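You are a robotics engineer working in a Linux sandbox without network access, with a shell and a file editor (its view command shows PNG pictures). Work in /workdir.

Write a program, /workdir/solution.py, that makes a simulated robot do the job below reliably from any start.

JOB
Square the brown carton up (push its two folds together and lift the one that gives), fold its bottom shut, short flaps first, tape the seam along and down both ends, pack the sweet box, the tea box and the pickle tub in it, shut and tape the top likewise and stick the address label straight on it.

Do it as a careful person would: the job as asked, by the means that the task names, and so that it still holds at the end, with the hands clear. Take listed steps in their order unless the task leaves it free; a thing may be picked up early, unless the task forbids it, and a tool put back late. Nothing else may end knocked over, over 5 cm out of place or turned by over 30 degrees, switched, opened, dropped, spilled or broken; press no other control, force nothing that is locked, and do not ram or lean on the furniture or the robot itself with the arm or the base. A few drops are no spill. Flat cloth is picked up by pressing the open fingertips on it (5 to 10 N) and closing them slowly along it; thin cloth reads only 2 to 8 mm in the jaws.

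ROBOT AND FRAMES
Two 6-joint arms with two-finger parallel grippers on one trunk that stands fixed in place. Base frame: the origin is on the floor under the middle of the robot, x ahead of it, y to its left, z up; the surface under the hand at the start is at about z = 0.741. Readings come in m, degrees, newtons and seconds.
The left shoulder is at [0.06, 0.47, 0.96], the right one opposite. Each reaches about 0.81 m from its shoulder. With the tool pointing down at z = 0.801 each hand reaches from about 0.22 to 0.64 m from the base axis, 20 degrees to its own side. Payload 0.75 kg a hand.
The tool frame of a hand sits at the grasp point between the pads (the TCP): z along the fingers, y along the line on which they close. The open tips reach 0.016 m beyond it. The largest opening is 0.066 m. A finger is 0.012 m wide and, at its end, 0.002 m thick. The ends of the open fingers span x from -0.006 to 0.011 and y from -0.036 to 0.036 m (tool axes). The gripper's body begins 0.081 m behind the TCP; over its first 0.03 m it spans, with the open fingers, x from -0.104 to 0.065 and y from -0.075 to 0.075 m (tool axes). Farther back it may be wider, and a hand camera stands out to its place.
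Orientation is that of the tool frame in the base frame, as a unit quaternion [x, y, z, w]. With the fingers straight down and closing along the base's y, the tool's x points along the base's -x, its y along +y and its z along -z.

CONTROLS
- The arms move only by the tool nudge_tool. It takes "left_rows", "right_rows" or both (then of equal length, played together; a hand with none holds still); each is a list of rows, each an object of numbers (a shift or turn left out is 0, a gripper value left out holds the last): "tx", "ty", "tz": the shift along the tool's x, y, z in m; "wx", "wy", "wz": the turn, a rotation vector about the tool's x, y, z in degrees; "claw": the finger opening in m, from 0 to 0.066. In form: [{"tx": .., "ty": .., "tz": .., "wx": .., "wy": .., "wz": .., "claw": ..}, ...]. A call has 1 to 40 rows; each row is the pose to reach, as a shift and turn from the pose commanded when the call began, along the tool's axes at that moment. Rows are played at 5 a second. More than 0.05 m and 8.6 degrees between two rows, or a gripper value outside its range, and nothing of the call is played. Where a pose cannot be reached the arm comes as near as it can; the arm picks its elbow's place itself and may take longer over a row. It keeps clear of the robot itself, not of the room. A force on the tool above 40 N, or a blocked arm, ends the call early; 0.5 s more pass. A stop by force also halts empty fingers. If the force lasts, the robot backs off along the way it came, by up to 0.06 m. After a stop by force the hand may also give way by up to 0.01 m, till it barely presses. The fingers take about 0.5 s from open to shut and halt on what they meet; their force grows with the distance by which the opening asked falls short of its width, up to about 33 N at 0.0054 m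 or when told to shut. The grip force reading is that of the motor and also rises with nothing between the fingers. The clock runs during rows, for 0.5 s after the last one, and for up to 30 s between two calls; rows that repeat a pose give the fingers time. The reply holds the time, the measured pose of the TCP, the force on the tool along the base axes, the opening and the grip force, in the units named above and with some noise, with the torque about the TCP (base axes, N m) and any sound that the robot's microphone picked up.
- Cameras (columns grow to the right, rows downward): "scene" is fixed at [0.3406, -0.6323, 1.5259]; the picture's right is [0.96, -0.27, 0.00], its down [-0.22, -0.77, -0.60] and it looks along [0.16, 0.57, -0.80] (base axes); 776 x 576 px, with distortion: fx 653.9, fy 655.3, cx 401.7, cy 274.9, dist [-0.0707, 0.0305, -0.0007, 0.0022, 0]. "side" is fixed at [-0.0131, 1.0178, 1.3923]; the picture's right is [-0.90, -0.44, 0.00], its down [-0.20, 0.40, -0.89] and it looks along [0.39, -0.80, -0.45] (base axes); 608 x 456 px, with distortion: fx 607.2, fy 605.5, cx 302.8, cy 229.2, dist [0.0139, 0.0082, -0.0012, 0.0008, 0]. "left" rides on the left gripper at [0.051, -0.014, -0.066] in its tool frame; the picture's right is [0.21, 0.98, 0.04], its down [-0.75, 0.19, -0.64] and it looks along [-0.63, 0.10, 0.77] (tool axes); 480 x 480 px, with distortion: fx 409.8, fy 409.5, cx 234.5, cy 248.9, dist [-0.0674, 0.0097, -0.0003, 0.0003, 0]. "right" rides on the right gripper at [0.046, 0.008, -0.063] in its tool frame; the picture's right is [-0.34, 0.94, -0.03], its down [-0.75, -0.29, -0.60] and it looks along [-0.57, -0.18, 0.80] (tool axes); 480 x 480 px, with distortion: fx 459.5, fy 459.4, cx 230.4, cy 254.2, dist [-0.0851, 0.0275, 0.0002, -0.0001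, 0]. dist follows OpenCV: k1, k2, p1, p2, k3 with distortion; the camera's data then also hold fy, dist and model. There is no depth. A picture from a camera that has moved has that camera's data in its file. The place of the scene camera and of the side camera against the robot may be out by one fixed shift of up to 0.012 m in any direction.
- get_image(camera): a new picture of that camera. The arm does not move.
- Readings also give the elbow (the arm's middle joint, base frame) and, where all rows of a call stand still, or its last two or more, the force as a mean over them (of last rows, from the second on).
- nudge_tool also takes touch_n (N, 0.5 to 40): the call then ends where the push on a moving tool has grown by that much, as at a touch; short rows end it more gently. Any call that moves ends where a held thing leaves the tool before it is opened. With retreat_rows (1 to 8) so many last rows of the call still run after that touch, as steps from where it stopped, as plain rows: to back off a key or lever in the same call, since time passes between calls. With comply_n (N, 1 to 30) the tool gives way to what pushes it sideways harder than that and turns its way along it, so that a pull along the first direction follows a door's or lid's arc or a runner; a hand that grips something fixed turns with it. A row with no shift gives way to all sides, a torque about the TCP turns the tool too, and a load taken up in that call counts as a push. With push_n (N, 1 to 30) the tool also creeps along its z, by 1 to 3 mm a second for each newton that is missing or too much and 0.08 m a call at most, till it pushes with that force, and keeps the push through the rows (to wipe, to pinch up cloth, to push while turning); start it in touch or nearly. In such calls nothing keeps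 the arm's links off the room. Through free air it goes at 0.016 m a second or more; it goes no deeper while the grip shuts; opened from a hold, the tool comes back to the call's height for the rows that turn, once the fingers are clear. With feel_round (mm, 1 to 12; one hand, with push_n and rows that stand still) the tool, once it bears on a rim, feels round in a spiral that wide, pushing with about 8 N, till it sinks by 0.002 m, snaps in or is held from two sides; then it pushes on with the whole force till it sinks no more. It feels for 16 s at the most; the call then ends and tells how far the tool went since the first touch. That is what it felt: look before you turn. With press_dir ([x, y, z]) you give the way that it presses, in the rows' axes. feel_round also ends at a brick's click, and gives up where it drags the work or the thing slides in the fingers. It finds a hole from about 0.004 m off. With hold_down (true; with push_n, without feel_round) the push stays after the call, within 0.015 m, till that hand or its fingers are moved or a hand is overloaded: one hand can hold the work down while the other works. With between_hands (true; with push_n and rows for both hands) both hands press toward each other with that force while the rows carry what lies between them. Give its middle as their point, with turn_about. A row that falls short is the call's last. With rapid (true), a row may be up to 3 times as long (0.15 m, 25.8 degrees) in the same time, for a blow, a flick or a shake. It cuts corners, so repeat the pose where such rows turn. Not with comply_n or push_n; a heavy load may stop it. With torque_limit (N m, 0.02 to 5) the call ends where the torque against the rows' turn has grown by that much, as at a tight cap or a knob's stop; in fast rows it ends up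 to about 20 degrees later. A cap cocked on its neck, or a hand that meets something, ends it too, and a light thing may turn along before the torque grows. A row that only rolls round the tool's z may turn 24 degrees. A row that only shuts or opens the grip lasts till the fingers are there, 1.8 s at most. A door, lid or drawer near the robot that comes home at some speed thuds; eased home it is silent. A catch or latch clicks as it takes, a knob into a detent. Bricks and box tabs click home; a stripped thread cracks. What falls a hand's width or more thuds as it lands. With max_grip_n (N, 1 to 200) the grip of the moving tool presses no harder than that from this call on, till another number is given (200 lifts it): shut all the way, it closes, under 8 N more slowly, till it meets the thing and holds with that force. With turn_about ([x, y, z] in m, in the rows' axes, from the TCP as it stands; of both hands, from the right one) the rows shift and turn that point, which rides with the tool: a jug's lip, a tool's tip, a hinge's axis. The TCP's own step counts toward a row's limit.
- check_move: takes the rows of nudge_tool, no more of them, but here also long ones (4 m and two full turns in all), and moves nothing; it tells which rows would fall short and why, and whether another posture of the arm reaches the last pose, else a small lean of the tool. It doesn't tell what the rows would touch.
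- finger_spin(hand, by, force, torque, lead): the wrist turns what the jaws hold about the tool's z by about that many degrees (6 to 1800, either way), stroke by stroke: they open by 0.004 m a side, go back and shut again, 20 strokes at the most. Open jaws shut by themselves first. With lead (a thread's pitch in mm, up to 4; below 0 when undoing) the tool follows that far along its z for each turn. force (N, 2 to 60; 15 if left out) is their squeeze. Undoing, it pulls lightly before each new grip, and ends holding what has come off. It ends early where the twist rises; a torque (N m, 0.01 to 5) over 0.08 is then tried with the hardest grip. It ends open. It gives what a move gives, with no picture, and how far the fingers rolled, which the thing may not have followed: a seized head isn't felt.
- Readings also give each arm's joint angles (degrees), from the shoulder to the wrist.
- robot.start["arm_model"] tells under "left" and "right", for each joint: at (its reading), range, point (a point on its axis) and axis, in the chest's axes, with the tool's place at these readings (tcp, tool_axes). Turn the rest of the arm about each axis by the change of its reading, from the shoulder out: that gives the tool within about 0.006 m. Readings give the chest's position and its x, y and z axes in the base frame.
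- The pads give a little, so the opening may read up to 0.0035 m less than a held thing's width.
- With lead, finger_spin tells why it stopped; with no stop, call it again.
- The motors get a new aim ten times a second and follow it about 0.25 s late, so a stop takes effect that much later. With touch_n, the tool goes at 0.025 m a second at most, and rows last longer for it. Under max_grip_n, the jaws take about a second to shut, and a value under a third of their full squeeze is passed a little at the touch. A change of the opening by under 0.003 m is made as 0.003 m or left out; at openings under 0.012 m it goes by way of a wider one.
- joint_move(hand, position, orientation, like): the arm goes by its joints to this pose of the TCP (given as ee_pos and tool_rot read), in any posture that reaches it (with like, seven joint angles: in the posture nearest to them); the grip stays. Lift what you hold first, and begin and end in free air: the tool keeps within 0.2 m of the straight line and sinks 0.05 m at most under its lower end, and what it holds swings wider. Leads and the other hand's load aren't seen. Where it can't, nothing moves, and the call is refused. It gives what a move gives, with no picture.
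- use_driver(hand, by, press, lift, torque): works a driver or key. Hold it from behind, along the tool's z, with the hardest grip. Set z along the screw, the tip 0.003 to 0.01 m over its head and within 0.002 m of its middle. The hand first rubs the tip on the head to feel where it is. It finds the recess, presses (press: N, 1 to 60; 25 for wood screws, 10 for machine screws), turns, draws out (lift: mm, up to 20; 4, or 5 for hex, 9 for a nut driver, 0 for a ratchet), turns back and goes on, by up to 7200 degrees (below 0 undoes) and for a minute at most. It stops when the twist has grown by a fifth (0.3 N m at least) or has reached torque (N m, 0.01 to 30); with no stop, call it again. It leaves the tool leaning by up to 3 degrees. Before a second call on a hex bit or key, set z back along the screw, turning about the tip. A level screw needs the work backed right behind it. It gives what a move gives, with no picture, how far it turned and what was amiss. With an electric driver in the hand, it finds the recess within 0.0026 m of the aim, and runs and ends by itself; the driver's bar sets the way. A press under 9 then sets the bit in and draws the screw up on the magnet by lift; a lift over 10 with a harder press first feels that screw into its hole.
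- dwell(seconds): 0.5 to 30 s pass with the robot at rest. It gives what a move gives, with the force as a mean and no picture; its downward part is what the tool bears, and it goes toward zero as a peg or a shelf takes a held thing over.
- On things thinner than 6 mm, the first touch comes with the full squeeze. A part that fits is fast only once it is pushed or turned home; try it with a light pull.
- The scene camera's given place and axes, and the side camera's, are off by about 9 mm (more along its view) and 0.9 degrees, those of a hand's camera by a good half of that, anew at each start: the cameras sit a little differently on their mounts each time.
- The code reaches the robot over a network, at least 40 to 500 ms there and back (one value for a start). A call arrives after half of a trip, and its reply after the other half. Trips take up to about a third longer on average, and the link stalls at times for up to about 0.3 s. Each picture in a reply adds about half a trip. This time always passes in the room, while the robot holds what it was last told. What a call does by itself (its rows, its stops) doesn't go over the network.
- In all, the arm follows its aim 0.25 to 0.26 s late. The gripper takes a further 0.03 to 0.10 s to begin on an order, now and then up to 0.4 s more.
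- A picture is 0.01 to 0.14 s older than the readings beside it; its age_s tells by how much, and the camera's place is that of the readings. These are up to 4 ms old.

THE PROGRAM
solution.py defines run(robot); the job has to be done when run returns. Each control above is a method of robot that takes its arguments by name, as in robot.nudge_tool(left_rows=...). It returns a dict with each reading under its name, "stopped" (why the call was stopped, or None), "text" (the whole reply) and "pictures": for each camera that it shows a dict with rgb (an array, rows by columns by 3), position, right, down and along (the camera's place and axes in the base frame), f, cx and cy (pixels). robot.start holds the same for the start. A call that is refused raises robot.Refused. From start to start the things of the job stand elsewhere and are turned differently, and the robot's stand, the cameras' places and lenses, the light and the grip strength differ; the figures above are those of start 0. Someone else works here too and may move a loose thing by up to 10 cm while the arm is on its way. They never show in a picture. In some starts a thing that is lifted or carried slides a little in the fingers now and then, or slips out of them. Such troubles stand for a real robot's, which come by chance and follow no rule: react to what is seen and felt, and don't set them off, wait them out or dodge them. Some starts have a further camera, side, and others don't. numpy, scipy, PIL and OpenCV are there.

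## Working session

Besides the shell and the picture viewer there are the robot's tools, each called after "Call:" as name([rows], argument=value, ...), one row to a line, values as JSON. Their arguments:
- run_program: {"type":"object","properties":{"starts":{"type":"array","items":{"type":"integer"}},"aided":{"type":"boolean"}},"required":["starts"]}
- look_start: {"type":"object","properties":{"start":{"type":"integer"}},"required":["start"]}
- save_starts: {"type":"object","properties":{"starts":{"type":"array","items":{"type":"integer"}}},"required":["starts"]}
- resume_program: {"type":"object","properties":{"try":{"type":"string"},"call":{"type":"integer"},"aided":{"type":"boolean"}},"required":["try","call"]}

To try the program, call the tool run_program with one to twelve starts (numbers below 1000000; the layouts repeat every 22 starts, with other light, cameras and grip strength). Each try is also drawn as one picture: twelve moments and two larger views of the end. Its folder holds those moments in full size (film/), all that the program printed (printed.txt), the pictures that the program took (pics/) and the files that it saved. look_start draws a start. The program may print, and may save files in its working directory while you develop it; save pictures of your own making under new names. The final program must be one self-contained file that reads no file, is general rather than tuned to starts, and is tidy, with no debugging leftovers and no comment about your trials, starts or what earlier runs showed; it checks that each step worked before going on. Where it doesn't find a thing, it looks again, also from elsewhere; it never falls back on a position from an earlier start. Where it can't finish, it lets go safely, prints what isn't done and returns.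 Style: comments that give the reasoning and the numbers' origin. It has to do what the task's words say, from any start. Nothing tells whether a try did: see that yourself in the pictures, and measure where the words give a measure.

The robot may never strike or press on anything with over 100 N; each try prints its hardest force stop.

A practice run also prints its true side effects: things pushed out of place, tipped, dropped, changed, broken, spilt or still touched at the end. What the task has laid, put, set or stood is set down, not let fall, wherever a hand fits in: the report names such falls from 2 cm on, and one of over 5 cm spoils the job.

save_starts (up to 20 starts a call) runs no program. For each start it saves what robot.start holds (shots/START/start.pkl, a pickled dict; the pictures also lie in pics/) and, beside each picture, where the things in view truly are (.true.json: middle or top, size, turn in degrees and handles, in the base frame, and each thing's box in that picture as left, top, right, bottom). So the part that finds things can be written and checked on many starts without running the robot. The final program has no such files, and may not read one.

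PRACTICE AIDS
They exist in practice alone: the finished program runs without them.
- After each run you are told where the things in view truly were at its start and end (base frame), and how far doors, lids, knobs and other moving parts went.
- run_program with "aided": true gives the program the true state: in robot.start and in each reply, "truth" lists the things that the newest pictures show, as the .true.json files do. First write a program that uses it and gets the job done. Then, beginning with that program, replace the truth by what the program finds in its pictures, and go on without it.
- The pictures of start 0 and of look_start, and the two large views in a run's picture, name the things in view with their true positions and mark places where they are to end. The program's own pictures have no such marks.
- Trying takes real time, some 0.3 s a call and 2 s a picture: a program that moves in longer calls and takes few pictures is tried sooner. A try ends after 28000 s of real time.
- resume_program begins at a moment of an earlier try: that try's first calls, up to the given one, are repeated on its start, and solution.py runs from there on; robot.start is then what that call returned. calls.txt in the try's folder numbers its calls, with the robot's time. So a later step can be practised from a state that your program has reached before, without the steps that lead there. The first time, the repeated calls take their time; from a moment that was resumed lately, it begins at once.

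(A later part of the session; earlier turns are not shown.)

```bash
cd /workdir && ls && wc -l src/*.py
```

```text
__pycache__
an
crop.py
dev.py
dryall.sh
e1.py
e100.py
e101.py
e102.py
e103.py
e104.py
e105.py
e106.py
e107.py
e108.py
e109.py
e110.py
e_tmp.py
ed.py
exp
final_v17.py
final_v18.py
final_v21.py
final_v22.py
last.sh
lg.sh
mk.sh
mock.py
mont.py
near.py
old
pics
py
res.py
runs
shots
sm.sh
solution.py
src
src_v11
src_v12
src_v13
src_v14
src_v15
src_v16
src_v17
src_v18
src_v19
src_v20
src_v21
src_v22
start0
surv
tr.py
v
   313 src/a_geom.py
   354 src/b_arm.py
   122 src/bot1.py
   186 src/c_things.py
    16 src/cal0.py
   318 src/d_sight.py
   129 src/dbg.py
   392 src/e_find.py
   472 src/f_moves.py
   160 src/g_plan.py
   878 src/h_job.py
    43 src/kin.py
  3383 total
```

```bash
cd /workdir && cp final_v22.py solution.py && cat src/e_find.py
```

```text
# ======================================================================== finding the things

TABLE = .741                    # the table's height as the task gives it, until it has been measured
FLAT = Carton(Pose(UP * BOARD))
FLAT_TOP = FLAT.boxes(without=[FRONT, RIGHT, *itertools.product((FRONT, RIGHT), (BOTTOM, TOP))])

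# How far the robot's readings are expected to be out, in the order of Arm.errors, and the scene camera's.
ARM_DOUBT = np.concatenate([np.radians([.6, .6, .6, 3, 3, 3]), [.003] * 3, np.radians([.5] * 3), [.005] * 3, np.radians([.4] * 3)])
SCENE_DOUBT = np.concatenate([[.01] * 3, np.radians([1] * 3)])
# Swerve, dip and roll of the views that calibrate an arm. They differ widely, so that each joint's error shows.
SURVEY = ((-25, 60, 40), (30, 42, 100), (0, 80, 160), (-45, 38, 200), (30, 50, 260), (-30, 60, 330))


def flat_top(x):
    """The upper layer of the flat carton; x is its place and turn, then its height and two tilts."""
    x = np.concatenate([x, [TABLE, 0, 0][len(x) - 3:]])
    pose = Pose((x[0], x[1], x[3]), rot(UP, x[2]) @ from_vec(np.radians([x[4], x[5], 0])))
    return [b.moved(pose) for b in FLAT_TOP]


def flat_in_view(view, guess, counts):
    """Where the flat carton seems to lie to a camera that is not calibrated, and its edges there; or None."""
    spans = (.032, .032, 8)
    x = [*scan([view], flat_top, around(guess, spans, counts), spans), TABLE]
    x = search([view], flat_top, x, (.012, .012, 2, .024), 9)[0]
    x, share, edges = polish([view], flat_top, [*x, 0, 0], (.03, .03, 6, .03, 6, 6), reaches=(12, 8, 5, 3, 2))
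    return (x[:3], edges[0]) if share > .45 else None


def calibrate(body, views, guess, spare):
    """Fit the errors of both arms and of the cameras, so that all views show the same flat carton.

    Gives the carton's place and the views that agree with it; None if more than `spare` views of either arm do not.
    """
    sightings = [s for view in views if view.arm and (s := flat_in_view(view, guess, (3, 3, 2)))]
    if len(sightings) < 6:
        return None
    first = np.append(np.median([x for x, _ in sightings], axis=0), TABLE)
    # From afar a crease passes for an edge, so the scene camera searches less than a flap's length round.
    sightings += [s for view in views if not view.arm and (s := flat_in_view(view, first[:3], (1, 1, 1)))]
    doubt = np.concatenate([ARM_DOUBT, ARM_DOUBT, SCENE_DOUBT, [.1, .1, 20, .01]])

    def shape(z):
        body.left.errors, body.right.errors, body.scene_errors, change = np.split(z * doubt, [18, 36, 42])
        for view in views:
            view.place()
        return flat_top(first + change)

    def misses(z, edges):
        plates = shape(z)
        return np.concatenate([e.misses(plates) for e in edges] + [1.5 * z])

    def fit(edges):
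        """From these matches on: how many pieces of edge the fit explains, the fit, and the views that agree with it."""
        z = np.zeros(len(doubt))
        for scale, reach in ((20, 0), (3, 0), (2, 12), (2, 8), (1, 6), (1, 3), (.7, 2)):
            z = np.clip(least_squares(misses, z, loss='cauchy' if reach > 6 else 'soft_l1', f_scale=scale, max_nfev=6, args=(edges,)).x, -4, 4)
            if reach:
                plates = shape(z)
                edges = [Edges(view, plates, reach).match() for view in views]
        return sum(e.hits(plates).sum() for e in edges), z, [e.view for e in edges if e.share(plates) > .45]

    trusted = [edges for _, edges in sightings]
    hits, z, good = fit(trusted)
    # One wrong match can lead a whole arm astray. So while any of its views disagrees, its matches are left out in turn.
    for _, doubtful in sightings:
        if any(view.arm and view.arm is doubtful.view.arm for view in views if view not in good):
            others = [edges for edges in trusted if edges is not doubtful]
            if (without := fit(others))[0] > hits:
                trusted, (hits, z, good) = others, without
    shape(z)
    for arm in body.arms:
        agree = [view in good for view in views if view.arm is arm]
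        if sum(agree) < max(3, len(agree) - spare):
            return None
    return first + (z * doubt)[42:], [view for view in good if view.arm or np.abs(z[36:42]).max() < 3.5]


class Bench:
    """What is known of the table and of the things on it."""

    def __init__(self, body):
        self.body, self.sight, self.height, self.carton = body, Sight(body), TABLE, None
        # The usual sizes; the true ones are measured.
        self.goods = [Packet('sweet box', 'pink', (.1, .055, .036)), Packet('tea box', 'green', (.081, .05, .04)),
                      Tub('pickle tub', 'yellow', (.056, .056, .043))]
        self.label = Label('address label', 'white', (.114, .076, .075))
        self.gun = Gun('tape gun', 'red', (.07, .06, .055))

    def enter(self, thing, pose):
        thing.pose = pose
        self.body.things[thing.name] = thing.boxes()

    def enter_carton(self, carton):
        self.carton = carton
        self.body.things['carton'] = carton.boxes()
        return carton

    def patches(self, thing, views, bar):
        """(view, outline, middle, area) of the patches that may belong to the thing."""
        top = self.height + thing.size[2]
        taken = self.body.solids(without=[name for name in self.body.things if name == thing.name or name not in ('leaflet', 'counter', 'tape gun')])
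        return [(view, *patch) for view in views for patch in self.sight.patches(view, thing.colour, bar, top)
                if .15 < patch[2] / thing.area < 4.5 and taken.distance(np.array([[*patch[1], top]]))[0] > .005]

    def fit(self, thing, patches, guess, doubt):
        """The pose near the guess (x, y, yaw) that explains the patches there, on how many whole outlines it rests, and a score."""
        def corners(x):
            return placed((x[0], x[1], self.height), x[2]) @ thing.corners(x[3:])

        radius = np.linalg.norm(thing.corners(thing.size)[:, :2], axis=1).max() + .01
        near = [patch for patch in patches if norm(patch[2] - guess[:2]) < radius]
        sightings = [(view, np.concatenate([patch[1] for patch in group])) for view, group in itertools.groupby(near, lambda patch: patch[0])]
        blinds = [b for name, boxes in self.body.things.items() if name not in (thing.name, 'table', 'counter') for b in boxes]
        while sightings:
            x, misses, seen = fit_outline(sightings, corners, thing.faint, [*guess, *thing.size], [*doubt, *[thing.size_doubt] * 3], blinds)
            if misses.max() < thing.roughness:
                return placed((x[0], x[1], self.height), x[2]), seen.sum(), seen @ (thing.roughness - misses + .0005)
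            del sightings[misses.argmax()]
        return None, 0., 0.

    def spot(self, thing, views, bar=0):
        """Find the thing anywhere in the views and note its place; False if they do not show it well."""
        patches = self.patches(thing, views, bar)

        def support(middle):
            return sum(max([min(area / thing.area, 1) for v, _, m, area in patches if v is view and norm(m - middle) < .04] + [0])
                       for view in views)

        fits, tried = [], []
        for middle in sorted((patch[2] for patch in patches), key=support, reverse=True):
            if len(tried) < 4 and all(norm(middle - m) > .04 for m in tried):
                tried.append(middle)
                fits += [self.fit(thing, patches, [*middle, yaw], (.1, .1, 200)) for yaw in np.arange(-60, min(thing.period - 60, 90), 60)]
        fits = [(score, pose) for pose, seen, score in fits if seen > .7]
        if fits:
            pose = max(fits, key=lambda fit: fit[0])[1]
            self.enter(thing, placed(pose.p, wrap(azimuth(pose.R[:, 0]), thing.period)))
        return bool(fits) or not bar and self.spot(thing, views, 1)

    def confirm(self, thing, view):
        """Whether a close view shows the thing about where it is thought to be. Its place is refined by that."""
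        for bar in (0, 1):
            pose, seen, _ = self.fit(thing, self.patches(thing, [view], bar), [*thing.pose.p[:2], azimuth(thing.pose.R[:, 0])], (.01, .01, 5))
            if seen > .05:
                self.enter(thing, pose)
                return True
        return False

    def lies_still(self, thing, view):
        """Whether a view from too near to show its outline has the thing's colour where its top should be."""
        return self.sight.share(view, thing.colour, thing.pose @ thing.top()) > .42

    def seek(self, thing, arm, views=()):
        """Look for the thing where it was last, then from higher up and all over the table."""
        if views and self.spot(thing, views):
            return
        views = []
        looks = [(arm, thing.pose @ thing.middle, *way) for way in ((.33, 0, 65), (.42, 25, 55))] if thing.pose else []
        for hand in (arm, self.body.other(arm)):
            looks += [(hand, np.array([x, y * SIDE[hand.hand], self.height]), .45, swerve, 60)
                      for x, y, swerve in ((.42, .2, -20), (.55, .1, 20), (.35, .05, 0), (.5, .4, 0), (.4, .6, 0))]
        for look in looks:
            with suppress(NoRoom):
                views = [self.sight.look(*look), *views[:1]]
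                if self.spot(thing, views + self.sight.overview()):
                    return
        raise Failed(f'the {thing.name} is nowhere to be seen')

    def review(self, goods, arm):
        """Someone may have moved the goods. Those that the scene camera does not show in their places are looked for."""
        views = self.sight.overview()
        for good in goods:
            if not any(view.sees(good.pose @ good.top()).mean() > .5 and self.lies_still(good, view) for view in views):
                self.seek(good, arm)

    def gun_overturned(self, arm):
        """Find the gun after a fall. If it lies on its hub, it is entered by its handle as though it lay the right way up."""
        gun, sight = self.gun, self.sight
        with suppress(Failed):
            self.seek(gun, arm)
            if sight.share(sight.look(arm, gun.pose @ gun.hub, .3, dip=75), gun.colour, gun.pose @ disc(gun.hub, .025)) > .75:
                return False
        handle = Handle(gun.name, gun.colour, (.12, .018, .043))
        handle.pose = gun.pose
        self.seek(handle, arm)
        view = sight.look(arm, handle.pose.p, .33, dip=75)

        def warmth(pose):
            """Beyond one end of the handle there is wood, beyond the other the gun's steel side."""
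            return np.nan_to_num(sight.tones(view, pose @ disc(np.array([.005, -.017, .055]), .012))[:, 1:], nan=.2).sum()

        self.enter(gun, min((handle.pose @ placed((0, 0, 0), turn) @ Pose((.093, .017, 0)) for turn in (0, 180)), key=warmth))
        return True

    def track(self, views, shift=.015, corners=None, flaps=None):
        """Fit the carton's place to the views; also its corner, within (least, most), and some flaps, each near one of its given angles."""
        last, flaps = self.carton, flaps or {}
        unsure = [4 + list(last.flaps).index(key) for key in flaps]
        sure = [k for k in range(12) if k not in unsure]

        def carton_at(x):
            carton = last.at(last.pose, x[3])
            carton.pose = carton.pose.shifted(level(last.middle - carton.middle)).turned(UP, x[2], last.middle).shifted([x[0], x[1], x[4]])
            carton.flaps.update(zip(flaps, x[5:]))
            return carton

        def shape(x):
            return carton_at(x).boxes()

        def ranked(seeds, spans, count, only):
            return [x for x, _ in sorted((search(views, shape, x, spans, count, only=only) for x in seeds), key=lambda found: -found[1])]

        def refined(x, only):
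            x = ranked([x], .35 * spans, 7, only)[0]
            for k, angles in enumerate(flaps.values()):
                swing, turns = np.eye(len(x))[5 + k], np.add.outer(angles, np.arange(-8, 9, 2) - angles[0]).ravel()
                # A flap that is seen edge on gives no evidence, so the first angle holds unless another is clearly better.
                x = x + swing * max(turns, key=lambda turn: flap_score(views, shape(x + swing * turn), unsure[k]) - min(.3 * abs(turn), 5))
            return polish(views, shape, x, [*spans[:4], .002] + [5] * len(flaps), reaches=(5, 3, 2))[:2]

        low, high = corners or (last.corner, last.corner)
        x = np.array([0, 0, 0, (low + high) / 2, 0, *(angles[0] for angles in flaps.values())])
        spans = np.array([.016, .016, 7, min(8, (high - low) / 2), 0] + [0] * len(flaps))
        n = int(np.ceil(shift / .016))
        seeds = around(x, spans, [n, n, min(n, 3), int((high - low) / 16.1) + 1] + [1] * (len(x) - 4))
        x, share = max((refined(x, only) for only in [None] + [sure] * bool(flaps) for x in ranked(seeds, spans, 7, only)[:3]), key=lambda fit: fit[1])
        # The right place finds about half of the edges; a wrong one up to a quarter, by chance.
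        return self.enter_carton(carton_at(x)) if share > .3 else None

    def watch(self, arms, shift=.015, corners=None, flaps=None):
        """Find the carton with the scene camera and those of the given arms; failing that, from other sides and farther round."""
        for distance, swerve, dip in ((.36, 0, 55), (.42, 30, 50), (.5, -20, 60)):
            views = []
            for arm in arms:
                with suppress(NoRoom):
                    views.append(self.sight.look(arm, self.carton.middle + .02 * UP, distance, swerve, dip))
            if self.track(views + self.sight.overview(), shift, corners, flaps):
                return self.carton
            shift = min(4 * shift, .11)
        raise Failed('the carton is not to be seen as it should be')

    def shows_bare(self, views, normal, spots):
        """Whether one of the spots, in the lid's axes, looks like the card beside it in each view. Tape is yellower, or it shines."""
        lid = self.carton.lid
        rows, seen = [lid @ (spots + EY * y) for y in (0, -.05, .05)], [np.full(len(spots), np.nan)]
        for view in views:
            if unit(view.pose.p - rows[0].mean(0)) @ lid.R @ normal > .2:
                on, *beside = (self.sight.tones(view, row) for row in rows)
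                yellower, lighter = np.fmax(*((on - card)[:, 1:].sum(1) for card in beside)), np.fmin(*((on - card)[:, 0] for card in beside))
                seen.append(np.fmax(yellower + np.maximum(lighter, 0), lighter / 2))
        # Bare card varies by up to 0.05; tape gives 0.6, and still 0.12 where a sheen cancels its colour.
        return (np.fmax.reduce(seen) < .09).any()

    def taped(self):
        """Whether no bare spot is to be seen along the seam or down its ends, if need be from a second side."""
        faces, views = [(UP, block(np.linspace(-.09, .09, 13), (0,), (BOARD / 2 + .001,)))], []
        faces += [(end * EX, block((end * (END + .001),), (0,), (-.013, -.02, -.027, -.034))) for end in (-1, 1)]
        for distance, turn, dip in ((.3, 0, 42), (.24, -25, 58)):
            for arm, end, swerve in ((self.body.left, -1, 15), (self.body.right, 1, -55)):
                with suppress(NoRoom):
                    views.append(self.sight.look(arm, self.carton.lid @ [end * .08, 0, -.01], distance, swerve + turn, dip))
            if not any(self.shows_bare(views, *face) for face in faces):
                return True
        return False

    def find_roller(self, view, guess):
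        """The middle of the gun's roller near the guess, both in the lid's axes, from a view along the seam; or None.

        The tape runs down round the roller, so it shows as an orange band with a square lower end.
        """
        steps = np.arange(-60, 61) * .001
        tones = view.tones_at(view.pixels(self.carton.lid @ (guess + block((0,), steps, steps)))) - CARD_TONE
        orange = np.nan_to_num(np.sign(tones[:, 1:].sum(1) - .28)).reshape(len(steps), -1).astype(np.float32)
        orange = cv2.morphologyEx(orange, cv2.MORPH_CLOSE, np.ones((1, 9)))     # across the roller's highlight
        wide, high, rim = 51, round(2000 * ROLLER_RADIUS), 6       # mm
        band = np.pad(np.ones((wide, high), np.float32), ((rim, rim), (rim, 0)), constant_values=-1)
        _, match, _, (z, y) = cv2.minMaxLoc(cv2.matchTemplate(orange, band, cv2.TM_CCORR) / band.size)
        return guess + [0, steps[y + rim + wide // 2], steps[z + rim + high // 2]] if match > .5 else None

    def packed(self, good):
        """Whether the good is seen in the carton. The camera stands a little aside, since from straight above a lid may shine."""
        lid, middle = self.carton.lid, good.pose @ good.middle
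        view = self.sight.look(self.body.left, middle - np.copysign(.06, (lid.inv() @ middle)[0] + .02) * lid.R[:, 0], .3, 0, 84)
        return any(self.carton.covers(patch[2]) for bar in (0, 1) for patch in self.patches(good, [view], bar))

    def labelled(self):
        """Whether white is seen where the label should lie, clear of the tape, which may shine."""
        points = self.carton.lid @ block(np.linspace(-.04, .04, 9), LABEL_SIDE + np.linspace(0, .025, 4), (BOARD / 2,))
        return self.sight.share(self.sight.look(self.body.right, points.mean(0), .3, 0, 65), self.label.colour, points) > .4

    def find_flat(self):
        """A first, rough sight of the flat carton."""
        middle = np.array([.43, -.16, TABLE])
        for arm, distance in ((None, 0), (self.body.right, .55), (self.body.left, .55), (self.body.right, .45)):
            with suppress(NoRoom):
                view = self.sight.look(arm, middle - .06 * EY, distance, 0, 70) if arm else self.sight.picture()
                if sighting := flat_in_view(view, [*middle[:2], -90], (6, 7, 5)):
                    return sighting[0]
        raise Failed('the carton is nowhere to be seen')

    def survey(self):
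        """Look at the flat carton from many sides, calibrate the robot on it, and find everything else."""
        body, sight = self.body, self.sight
        # Until the things are known, the hands keep above the low ones and before the leaflet.
        body.things = {'table': [Box(Pose(), (.15, 1.2), (-1, 1), (.6, .84))], 'leaflet': [Box(Pose(), (.5, 1.2), (-1, .1), (.6, 1.02))]}
        for attempt in range(3):
            overviews, guess, views = [sight.picture()], self.find_flat(), []
            middle = placed((*guess[:2], TABLE), guess[2]) @ [WIDTH / 2, 0, 0]
            body.things['leaflet'] = [Box(Pose(), (middle[0] + .17, 1.2), (-1, .1), (.6, 1.02))]
            for arm, targets in ((body.left, [(.42, .3, TABLE)]), (body.right, [middle - .33 * EY])):
                with suppress(NoRoom):
                    overviews += [sight.look(arm, np.array(target), .5, 0, 75) for target in targets]
            for arm in (body.right, body.left):
                overviews.append(sight.picture())
                for swerve, dip, roll in SURVEY[::1 if arm.q[5] > 0 else -1]:
                    with suppress(NoRoom):
                        views.append(sight.look(arm, middle, .38 + .03 * attempt, swerve, dip, roll))
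                with suppress(NoRoom):
                    overviews.append(sight.look(arm, middle + [.03, .3 * SIDE[arm.hand], 0], .48, 0, 62))
            views += [view for view in overviews if not view.arm] + [sight.picture()]
            if calibrated := calibrate(body, views, guess, 1 + attempt):
                return self.find_things(*calibrated, overviews)
        raise Failed('the pictures of the flat carton do not agree')

    def find_things(self, x, good, overviews):
        body, sight = self.body, self.sight
        for arm in body.arms:
            arm.take_stock()
        views = list(dict.fromkeys(good + [view for view in overviews if any(view.arm is other.arm for other in good)]))
        for view in views:
            view.place()
        self.height = x[3]
        self.enter_carton(Carton(placed((x[0], x[1], x[3] + BOARD), x[2])))
        sight.learn_casts(views, np.concatenate([b.pose @ (block((-.6, 0, .6), (-.6, 0, .6), (1,)) * b.half) for b in flat_top(x)]))
        self.find_table(views)
        self.find_leaflet(views, x)
        self.seek(self.gun, body.right, views)
        for thing in (self.label, *self.goods):
            self.seek(thing, body.left, views)
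        self.find_room(views)

    def find_room(self, views):
        """Note the places where goods can wait: on the table, and on the counter beside it where that is seen to be bare."""
        cell, shape, views = .01, (50, 42), [view for view in views if view.arm]
        for target, roll in (((.22, .12, 0), 180), ((.1, .25, 0), 110), ((.28, .28, 0), 250)):
            with suppress(NoRoom):
                views.append(self.sight.look(self.body.left, self.table @ target, .45, 0, 75, roll))
        corner = self.table @ Pose((0, .025, 0))
        grid = corner @ (block(*map(range, shape), (0,)) * cell)
        seen, bare = np.zeros((2, *shape), np.uint8)
        for view in views:
            light = np.where(view.sees(grid, margin=0), view.tones_at(view.pixels(grid))[:, 0], 0).reshape(shape).astype(np.float32)
            least, most = (limit(light, np.ones((3, 3))) for limit in (cv2.erode, cv2.dilate))
            seen |= least > 0
            bare |= (least > 4.1) & (most - least < .15)
        clutter = cv2.connectedComponentsWithStats(seen & ~bare)[2][1:, :4] * cell
        self.body.things['counter'] = [Box(corner, (x, x + deep), (y, y + wide), (0, .05)) for y, x, wide, deep in clutter]
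        self.places = np.concatenate([self.table @ block(np.arange(.05, .4, .025), np.arange(-.5, -.05, .025), (0,)),
                                      grid[cv2.erode(bare, np.ones((13, 13)), borderValue=0).ravel() > 0][::5]])

    def find_table(self, views):
        """Its near left corner: the one that takes in the most wood and the least else."""
        grid = block(np.arange(.1, .7, .008), np.arange(-.28, .65, .008), (self.height,))
        gaps = Solids(self.carton.boxes()).distance(grid)
        # Most of what lies round the carton is wood. The floor and the counter are less than half as warm as that.
        warmth = np.array([self.sight.tones(view, grid)[:, 1:].sum(1) for view in views])
        warmth /= np.nanmedian(warmth[:, (gaps > .01) & (gaps < .06) & (grid[:, 0] > self.carton.middle[0] - .05)])
        wood = np.clip(np.nansum(np.sign(warmth - .5) + .2, axis=0), -2, 2) * (gaps > .005)
        lines, corners = np.arange(-1, 1, .004), []
        for yaw in range(-25, 26):
            x, y, _ = (grid @ rot(UP, yaw)).T
            within = np.histogram2d(-x, y, lines, weights=wood)[0].cumsum(0).cumsum(1)
            i, k = np.unravel_index(within.argmax(), within.shape)
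            corners.append((within.max(), yaw, -lines[i + 1], lines[k + 1]))
        _, yaw, x, y = max(corners)
        self.table = placed((0, 0, self.height), yaw) @ Pose((x, y, 0))
        top = self.table @ block(np.arange(.02, .45, .013), np.arange(-.5, -.02, .03), (0,))
        self.sight.wood = np.nanpercentile([self.sight.tones(view, top)[:, 2] for view in views], 96)
        self.body.things['table'] = [Box(Pose(), (.1, 1.3), (-1.2, 1), (.6, self.height))]
        # Things lie on the counter to the left, too.
        self.body.things['counter'] = [Box(self.table, (0, .7), (-.01, .5), (0, .055))]

    def find_leaflet(self, views, flat):
        """It stands behind the carton."""
        spans = (.03, .03, 5, 0)
        x = scan(views, leaflet_sheet, around([flat[0] + .25, flat[1] - .09, 0, self.height], spans, (5, 8, 5, 1)), spans, pale)
        x = polish(views, leaflet_sheet, x, spans, pale)[0]
        foot = placed((x[0], x[1], self.height), x[2])
        self.body.things['leaflet'] = [Box(foot @ Pose(R=rot(EY, -62)), (0, .3), (-.212, .212), (-.16, .002))]
```

```bash
cd /workdir && grep -n "def \|^class \|^# ===" src/h_job.py && cat src/c_things.py | sed -n 75,186p
```

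```text
3:# ======================================================================== the job
5:class Job:
6:    def __init__(self, robot):
17:    def steps(self):
28:    def work(self):
34:    def accomplish(self, name, step):
47:    def let_go(self):
59:    def look_again(self):
73:    def prepare(self):
77:    def approach(self, thing, move):
98:    def grasp(self, arm, thing, hold, width, **options):
111:    def set_down(self, arm, low):
123:    def put_back(self, arm):
135:    def withdraw(self, arm):
146:    def regain(self, thing, arm, trouble):
153:    def persist(self, thing, arm, action):
163:    def take(self, good, arm, dip):
173:    def put_aside(self, good, arm, suits):
197:    def draw_near(self, good):
199:        def in_reach(shift):
202:        def will_do(shift):
221:    def clear(self, only=None):
223:        def in_reach(good, pose):
236:    def pack(self, good, place):
239:    def part_packets(self, tub):
250:    def put_in(self, good, place):
251:        def dips():
273:    def drag(self):
285:    def squeeze(self, higher, harder):
310:    def open_carton(self):
312:        def handy(flat):
329:    def grip_card(self, arm):
333:    def rear(self):
347:    def square(self):
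376:    def creased(self, arms):
381:    def bend(self, hold):
400:    def crease(self):
411:    def set_in_place(self, spot):
425:    def note_flaps(self, *angles):
431:    def watch_flaps(self, arms, *angles):
444:    def fold(self, arm, way, forces, hold, down, tip=TIP):
450:    def sink(self, arm, height):
456:    def shut(self):
473:    def shut_short(self, lid, rests):
500:    def wring(self, lid, rest):
512:    def shut_long(self, lid, rests):
550:    def hold_down(self, move):
554:    def span(self):
558:    def regain_hold(self):
565:    def check_hold(self):
573:    def shift_gun(self, change):
587:    def ready_gun(self):
592:        def handy(pose, play):
595:        def suits(change):
608:    def right_gun(self):
626:    def take_gun(self):
641:    def return_gun(self):
650:    def tidy_up(self):
652:        def restore():
664:    def roller(self):
668:    def roll(self, *stations, step=.007):
677:    def bring_gun(self):
686:    def aim_gun(self):
697:    def begin_strip(self, far):
717:    def end_strip(self, near):
736:    def lift_off(self, arm, distance=.07):
740:    def lay_strip(self):
774:    def tape(self):
792:    def turn_over(self):
808:    def splay(self):
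810:        def keep_in_place():
833:    def press_label(self, x):
837:    def take_label(self):
850:    def lay_label(self):
864:    def stick_label(self):
877:def run(robot):

    @property
    def lid(self):
        """In the middle between the upper creases, x along the seam and away from the left arm."""
        return placed(self.middle + UP * CREASE[FRONT], wrap(azimuth(self.pose.R[:, 0]) + 60, 180) - 60)


def standing(spot, corner=90., upper=BOTTOM):
    """The carton on its open top flaps or on its shut bottom, with its middle over the spot and its seam along the spot's x."""
    along = spot.R[:, 0]
    carton = Carton(Pose(R=np.column_stack([along, upper * UP, np.cross(along, upper * UP)])), corner)
    carton.pose = carton.pose.shifted(spot.p + UP * (LID if upper == TOP else CREASE[FRONT] + FLAP) - carton.middle)
    if upper == TOP:
        carton.flaps.update({(k, BOTTOM): 90. for k in range(4)})
    return carton


def block(x, y, z):
    return np.array(list(itertools.product(x, y, z)))


def disc(centre, radius):
    return np.array([centre + radius * heading(a) for a in range(0, 360, 12)])


def drum(pose, radius, z):
    """A cylinder as four boxes."""
    return [Box(pose @ placed((0, 0, 0), a), (-.96 * radius, .96 * radius), (-.38 * radius, .38 * radius), z) for a in (0, 45, 90, 135)]


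class Thing:
    """A loose thing, known by its colour. Its pose lies on the table under its middle."""

    period = 360.               # the turn after which it looks the same
    size_doubt = .003           # how far its size may be from the usual one
    roughness = .0028           # and its outline from the simple shape
    faint = 0                   # so many of its corners may not show in its colour
    home = None                 # once it is taken: where it lay, and the hand's way to lay it there and leave

    def __init__(self, name, colour, size):
        self.name, self.colour, self.size, self.pose = name, colour, np.array(size), None
        corners = self.corners(self.size)
        self.area, self.middle = size[0] * size[1], (corners.min(0) + corners.max(0)) / 2

    def top(self):
        """Points on top of the part by which it is taken."""
        return block(np.linspace(-.33, .33, 7), np.linspace(-.33, .33, 7), (1,)) * self.size

    def boxes(self, pose=None):
        x, y, z = self.size
        return [Box(pose or self.pose, (-x / 2, x / 2), (-y / 2, y / 2), (0, z))]


class Packet(Thing):
    period = 180.

    def corners(self, size):
        return block((-.5, .5), (-.5, .5), (0, 1)) * size


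class Tub(Thing):
    period, faint = 30., 30

    def corners(self, size):
        return np.concatenate([disc(UP * size[2] * h, size[0] * r) for h, r in ((0, .45), (.75, .5), (1, .5))])

    def boxes(self, pose=None):
        return drum(pose or self.pose, self.size[0] / 2, (0, self.size[2]))


class Label(Thing):
    """The label on its feeder; x points from its free end to the feeder's back."""

    period, size_doubt = 180., .0003

    def corners(self, size):
        return block((-.5, .5), (-.5, .5), (1,)) * size

    def boxes(self, pose=None):
        return [Box(pose or self.pose, (-.035, .087), (-.061, .061), (0, self.size[2])),
                Box(pose or self.pose, (-.057, 0), (-.038, .038), self.size[2] + np.array([-.002, 0]))]


class Gun(Thing):
    """The tape gun, lying on its side; x runs from the handle to the nose. Its red parts are the hub and the handle."""

    roughness, hub = .0036, np.array([.037, .0095, .056])

    def corners(self, size):
        return np.concatenate([disc(self.hub, .037), block((-.153, -.03), (-.026, -.008), (.016, .043))])

    def top(self):
        return block(np.linspace(-.11, -.035, 12), (-.021, -.017, -.013), (.043,))

    def boxes(self, pose=None):
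        pose = pose or self.pose
        return [Box(pose, (-.153, -.02), (-.027, -.007), (.012, .046)), Box(pose, (.09, .153), (-.062, .02), (0, .058)),
                *drum(pose @ Pose((.037, .0095, 0)), .055, (0, .055))]


class Handle(Thing):
    """The tape gun's handle by itself. It looks the same whichever side the gun lies on."""

    period, roughness, size_doubt = 180., .005, .005

    def corners(self, size):
        return block((-.5, .5), (-.5, .5), (.37, 1)) * size


def leaflet_sheet(x):
    """An A3 sheet that leans back, given by the middle and the heading of its lower edge, and the table's height."""
    return [Box(Pose((x[0], x[1], x[3]), rot(UP, x[2]) @ rot(EY, -62)), (0, .297), (-.21, .21), (0, .001))]
```

```bash
cd /workdir && sed -n 1,270p src/h_job.py
```

```text
# ======================================================================== the job

class Job:
    def __init__(self, robot):
        self.body = Body(robot)
        self.bench = Bench(self.body)
        self.plan = Plan(self.bench)
        self.left, self.right = self.body.arms
        self.gun_shift = Pose()         # how far the robot has moved the tape gun from where it lay
        self.folding = True             # whether the upper short flaps may have been bent
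        self.tacked = False             # whether tape holds the upper flaps down
        self.slip = np.zeros(3)         # how far the gun's roller has slid in the hand, in the gun's axes
        self.label_manner = None        # how the hand has taken the label

    def steps(self):
        """What is to be done, in order."""
        (sweets, tea, tub), plan = self.bench.goods, self.plan
        return [('finding the things', self.bench.survey), ('planning where to work', self.prepare), ('making room', self.clear),
                ('opening the carton', self.open_carton), ('squaring it up', self.square), ('setting it in place', lambda: self.set_in_place(plan.bottom)),
                ('shutting the bottom', self.shut), ('taping the bottom', self.tape), ('seeing that there is still room', self.clear),
                ('turning the carton over', self.turn_over), ('spreading its top flaps', self.splay),
                ('packing the sweet box', lambda: self.pack(sweets, 1)), ('packing the tea box', lambda: self.pack(tea, -1)),
                ('packing the pickle tub', lambda: self.pack(tub, 0)), ('setting it in place again', lambda: self.set_in_place(plan.top)),
                ('shutting the top', self.shut), ('taping the top', self.tape), ('sticking the label on', self.stick_label)]

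    def work(self):
        undone = [name for name, _ in itertools.dropwhile(lambda step: self.accomplish(*step), self.steps())]
        if self.bench.gun.pose and not self.accomplish('tidying up', self.tidy_up):
            undone.append('tidying up')
        print('Not done: ' + ', '.join(undone) if undone else 'The carton is packed, taped and labelled.')

    def accomplish(self, name, step):
        """Whether the step gets done. If it fails, for whatever reason, it is begun anew from the state that it has left."""
        for attempt in range(4):
            try:
                if attempt and self.bench.carton:
                    self.look_again()
                step()
                return True
            except Exception as trouble:
                print(f'Trouble with {name}: {trouble}')
                self.let_go()
        return False

    def let_go(self):
        """Draw both hands out of the work, put back what they carry and park them."""
        arms = sorted(self.body.arms, key=lambda arm: bool(arm.holding))
        for arm in arms[::-1]:
            if not arm.idle:
                self.withdraw(arm)
        for arm in arms:
            with suppress(Failed):
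                if arm.holding and arm.holding.home:
                    self.put_back(arm)
                self.body.park(arm)

    def look_again(self):
        """Find the carton in whatever shape it may have by now."""
        bench, arms, carton = self.bench, self.body.arms, self.bench.carton
        if not carton.stands:
            if bench.watch(arms, .03, corners=(2, 40)).corner < GIVEN:
                bench.carton.corner = FLAT.corner
        elif self.tacked:
            bench.watch(arms, .03)
        else:
            short = np.arange(4, 85, 16) if self.folding else ()
            flaps = {key: [min(carton.flaps[key], DOWN - SPRING), *angles]
                     for key, angles in zip(carton.upper_flaps[::-1], [AJAR] * 2 + [short] * 2)}
            bench.watch(arms, .03, corners=(90, 90) if carton.upper == TOP else (12, 96), flaps=flaps)

    def prepare(self):
        self.persist(self.bench.gun, self.right, self.ready_gun)
        self.plan.make()

    def approach(self, thing, move):
        """Go to the second pose of the move that `move()` gives for the thing's place. Gives the move's poses.

        Someone may move the thing while the hand is on its way, so it looks from both poses.
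        """
        bench, body, stayed = self.bench, self.body, False
        for _ in range(5):
            before, arm = thing.pose, getattr(self, move().hand)
            way, = body.begin(move())
            sure = bench.confirm(thing, bench.sight.picture(arm)) or stayed
            if sure and norm(thing.pose.p - before.p) < .012:
                way = [thing.pose @ before.inv() @ pose for pose in way]
                body.move(arm, way[1], step=.018)
                if sure := stayed or bench.lies_still(thing, bench.sight.picture(arm)):
                    return way
                body.move(arm, way[0])
            if not sure:
                bench.seek(thing, arm)
            stayed = not sure and norm(thing.pose.p - before.p) < .012
        raise Failed(f'the {thing.name} is not where it seems to be')

    def grasp(self, arm, thing, hold, width, **options):
        """Go the last of the way to the hold and shut the jaws, which should then stand that wide."""
        body = self.body
        body.settle(arm)
        with suppress(Stopped):
            body.move(arm, hold, step=.012)
        if norm(arm.pose.p - hold.p) > .009:
            raise Missed(f'the fingers came down on the {thing.name}')
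        body.settle(arm)
        if abs(body.grip(arm, 0., **options) - width) > .2 * width:
            raise Missed(f'the jaws missed the {thing.name}')
        arm.carry(thing)

    def set_down(self, arm, low):
        """Lower what the hand holds till it bears at the hand's pose `low`, and let go."""
        body = self.body
        body.move(arm, lifted(low, .012), step=.014)
        body.settle(arm)
        with suppress(Stopped):
            body.move(arm, lifted(low, -.002), step=.005)
        if arm.pose.p[2] > low.p[2] + .015:
            raise Failed(f'the {arm.holding.name} has caught on something')
        arm.carry(False)
        body.grip(arm, min(arm.width + .02, OPEN), max_grip_n=200)

    def put_back(self, arm):
        thing = arm.holding
        pose, (over, low, *away) = thing.home
        self.body.begin(Move(arm.hand, arm.width, [(0, [over, low])], touches=['table'], least=-.01))
        self.set_down(arm, low)
        self.bench.enter(thing, pose)
        thing.home, arm.idle = None, True
        try:
            self.body.move(arm, away)
        except (OutOfReach, Stopped):
            self.withdraw(arm)

    def withdraw(self, arm):
        """Draw the hand back and up as far as the arm can. Unless it carries something, it opens a little first."""
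        arm.idle = True
        with suppress(Failed):
            self.body.move(arm, arm.pose)
            if not arm.holding:
                self.body.grip(arm, min(arm.width + .025, OPEN), max_grip_n=200)
        for back, up in ((.03, 0), (.015, .05)):
            with suppress(Failed):
                self.body.move(arm, lifted(arm.aim.back(back), up), step=.012)

    def regain(self, thing, arm, trouble):
        """The hand has missed the thing or lost it. It backs off and looks for it."""
        print(f'{trouble}; trying again')
        self.withdraw(arm)
        with suppress(Failed):
            self.bench.seek(thing, arm)

    def persist(self, thing, arm, action):
        for _ in range(3):
            try:
                return action()
            except Missed as trouble:
                self.regain(thing, arm, trouble)
        return action()

    # -------------------------------------------------------------------- the goods

    def take(self, good, arm, dip):
        body = self.body
        above, over, hold = self.approach(good, lambda: taking(good, good.pose, arm.hand, dip, LEANS))
        self.grasp(arm, good, hold, good.size[1], max_grip_n=GENTLE)
        good.size[:2] *= (arm.width + .001) / good.size[1]
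        good.home = good.pose, (over, hold, over, above)
        arm.carry(good, good.boxes(good_hold(good, dip).inv()))
        del body.things[good.name]
        body.move(arm, [over, above])

    def put_aside(self, good, arm, suits):
        """Move the good to a free spot that suits; False if this arm cannot."""
        bench, body = self.bench, self.body
        others = body.solids(without=['table', good.name])
        room = np.minimum(np.minimum(self.plan.keep_out.distance(bench.places + .03 * UP), others.distance(bench.places)), .085)
        places = bench.places[np.argsort(.05 * np.linalg.norm(bench.places - good.pose.p, axis=1) - room)]
        spots = [placed(p, azimuth(p - shoulder('left')) + turn) for p in places for turn in (0, 35, -35, 70)]
        spots = [spot for spot in spots if others.distance(skin_of(good.boxes(spot))).min() > .028
                 and (bench.table.inv() @ skin_of(good.boxes(spot)))[:, 0].min() > .01]
        for dip in filter(lambda dip: self.body.can(taking(good, good.pose, arm.hand, dip, LEANS)), TAKING_DIPS):
            for spot in filter(lambda spot: suits(good, spot) and self.body.can(taking(good, spot, arm.hand, dip)), spots):
                try:
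                    self.take(good, arm, dip)
                    (above, over, low), = body.begin(taking(good, spot, arm.hand, dip))
                    body.move(arm, over)
                    self.set_down(arm, low)
                    bench.enter(good, spot)
                    body.move(arm, [over, above])
                    arm.idle = True
                except Missed as trouble:
                    self.regain(good, arm, trouble)
                return True
        return False

    def draw_near(self, good):
        """Slide a good that lies too far off or too close to something to where the left hand can take it. Gives whether it has tried."""
        def in_reach(shift):
            return any(body.can(taking(good, good.pose.shifted(shift), 'left', dip, LEANS)) for dip in TAKING_DIPS)

        def will_do(shift):
            swept = [box for share in (.33, .67, 1) for box in good.boxes(good.pose.shifted(share * shift))]
            return others.distance(skin_of(swept)).min() > .003 and in_reach(shift) and in_reach(.85 * shift) and body.can(drawing(good, shift))

        body, arm, others = self.body, self.left, self.body.solids(without=['table', good.name])
        inward = azimuth(shoulder('left') - good.pose.p)
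        shifts = [far * heading(inward + turn) for turn in sorted(range(-90, 91, 15), key=abs) for far in (.1, .07, .04)]
        if in_reach(0) or (shift := next(filter(will_do, shifts), None)) is None:
            return False
        (_, start, end, away), = body.begin(drawing(good, shift))
        body.creep(arm, start, 2)
        body.grip(arm, 0., max_grip_n=GENTLE)
        body.move(arm, end, step=.008)
        body.grip(arm, OPEN, max_grip_n=200)
        body.move(arm, away)
        self.bench.enter(good, good.pose.shifted(shift))
        self.bench.seek(good, arm)
        return True

    def clear(self, only=None):
        """Put the goods where they are out of the way and the left hand can take them for packing."""
        def in_reach(good, pose):
            return self.body.can(taking(good, pose, 'left', TAKING_DIPS[1]))

        goods = [only] if only else self.bench.goods
        for _ in range(10):
            self.bench.review(goods, self.left)
            waiting = [good for good in goods if not self.plan.at_hand(good, good.pose)]
            if not (any(self.put_aside(good, self.left, self.plan.at_hand) for good in waiting)
                    or any(self.put_aside(good, self.right, in_reach) or self.draw_near(good) for good in waiting if not in_reach(good, good.pose))):
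                return
            # They take turns, so that one which is hard to place does not hold up the others.
            goods = goods[1:] + goods[:1]

    def pack(self, good, place):
        self.persist(good, self.left, lambda: self.put_in(good, place))

    def part_packets(self, tub):
        """The empty fingers open where the tub is to stand, and so push the packets clear of that place."""
        body, arm = self.body, self.left
        (high, over, low), _ = body.begin(packing(self.bench.carton.lid, tub, 0))
        body.move(arm, over, claw=.012)
        body.settle(arm)
        with suppress(Stopped):
            body.move(arm, low, step=.014)
        body.play({arm: [arm.aim] * 8}, {arm: np.linspace(.012, OPEN, 8)})
        body.move(arm, [low.back(.025), over, high], step=.015)

    def put_in(self, good, place):
        def dips():
            return [dip for dip in PACKING_DIPS if body.can(taking(good, good.pose, 'left', dip, LEANS)) and body.can(packing(lid, good, place, [dip]))]

        body, bench, arm, lid = self.body, self.bench, self.left, self.bench.carton.lid
        if bench.carton.covers(good.pose.p):
            return
        if not dips():
            self.clear(good)
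        if not place:
            self.part_packets(good)
        dip = body.choose(packing(lid, good, place, dips() or PACKING_DIPS), alone=True)[2]
        self.take(good, arm, dip)
        (high, over, low), _ = body.begin(packing(lid, good, place, [dip]))
        body.move(arm, over, step=.018)
        self.set_down(arm, low)
        good.pose = low @ good_hold(good, dip).inv()
        body.move(arm, [low.back(.025), over, high], step=.015)
        if not bench.packed(good):
            raise Missed(f'the {good.name} is not to be seen in the carton')
```

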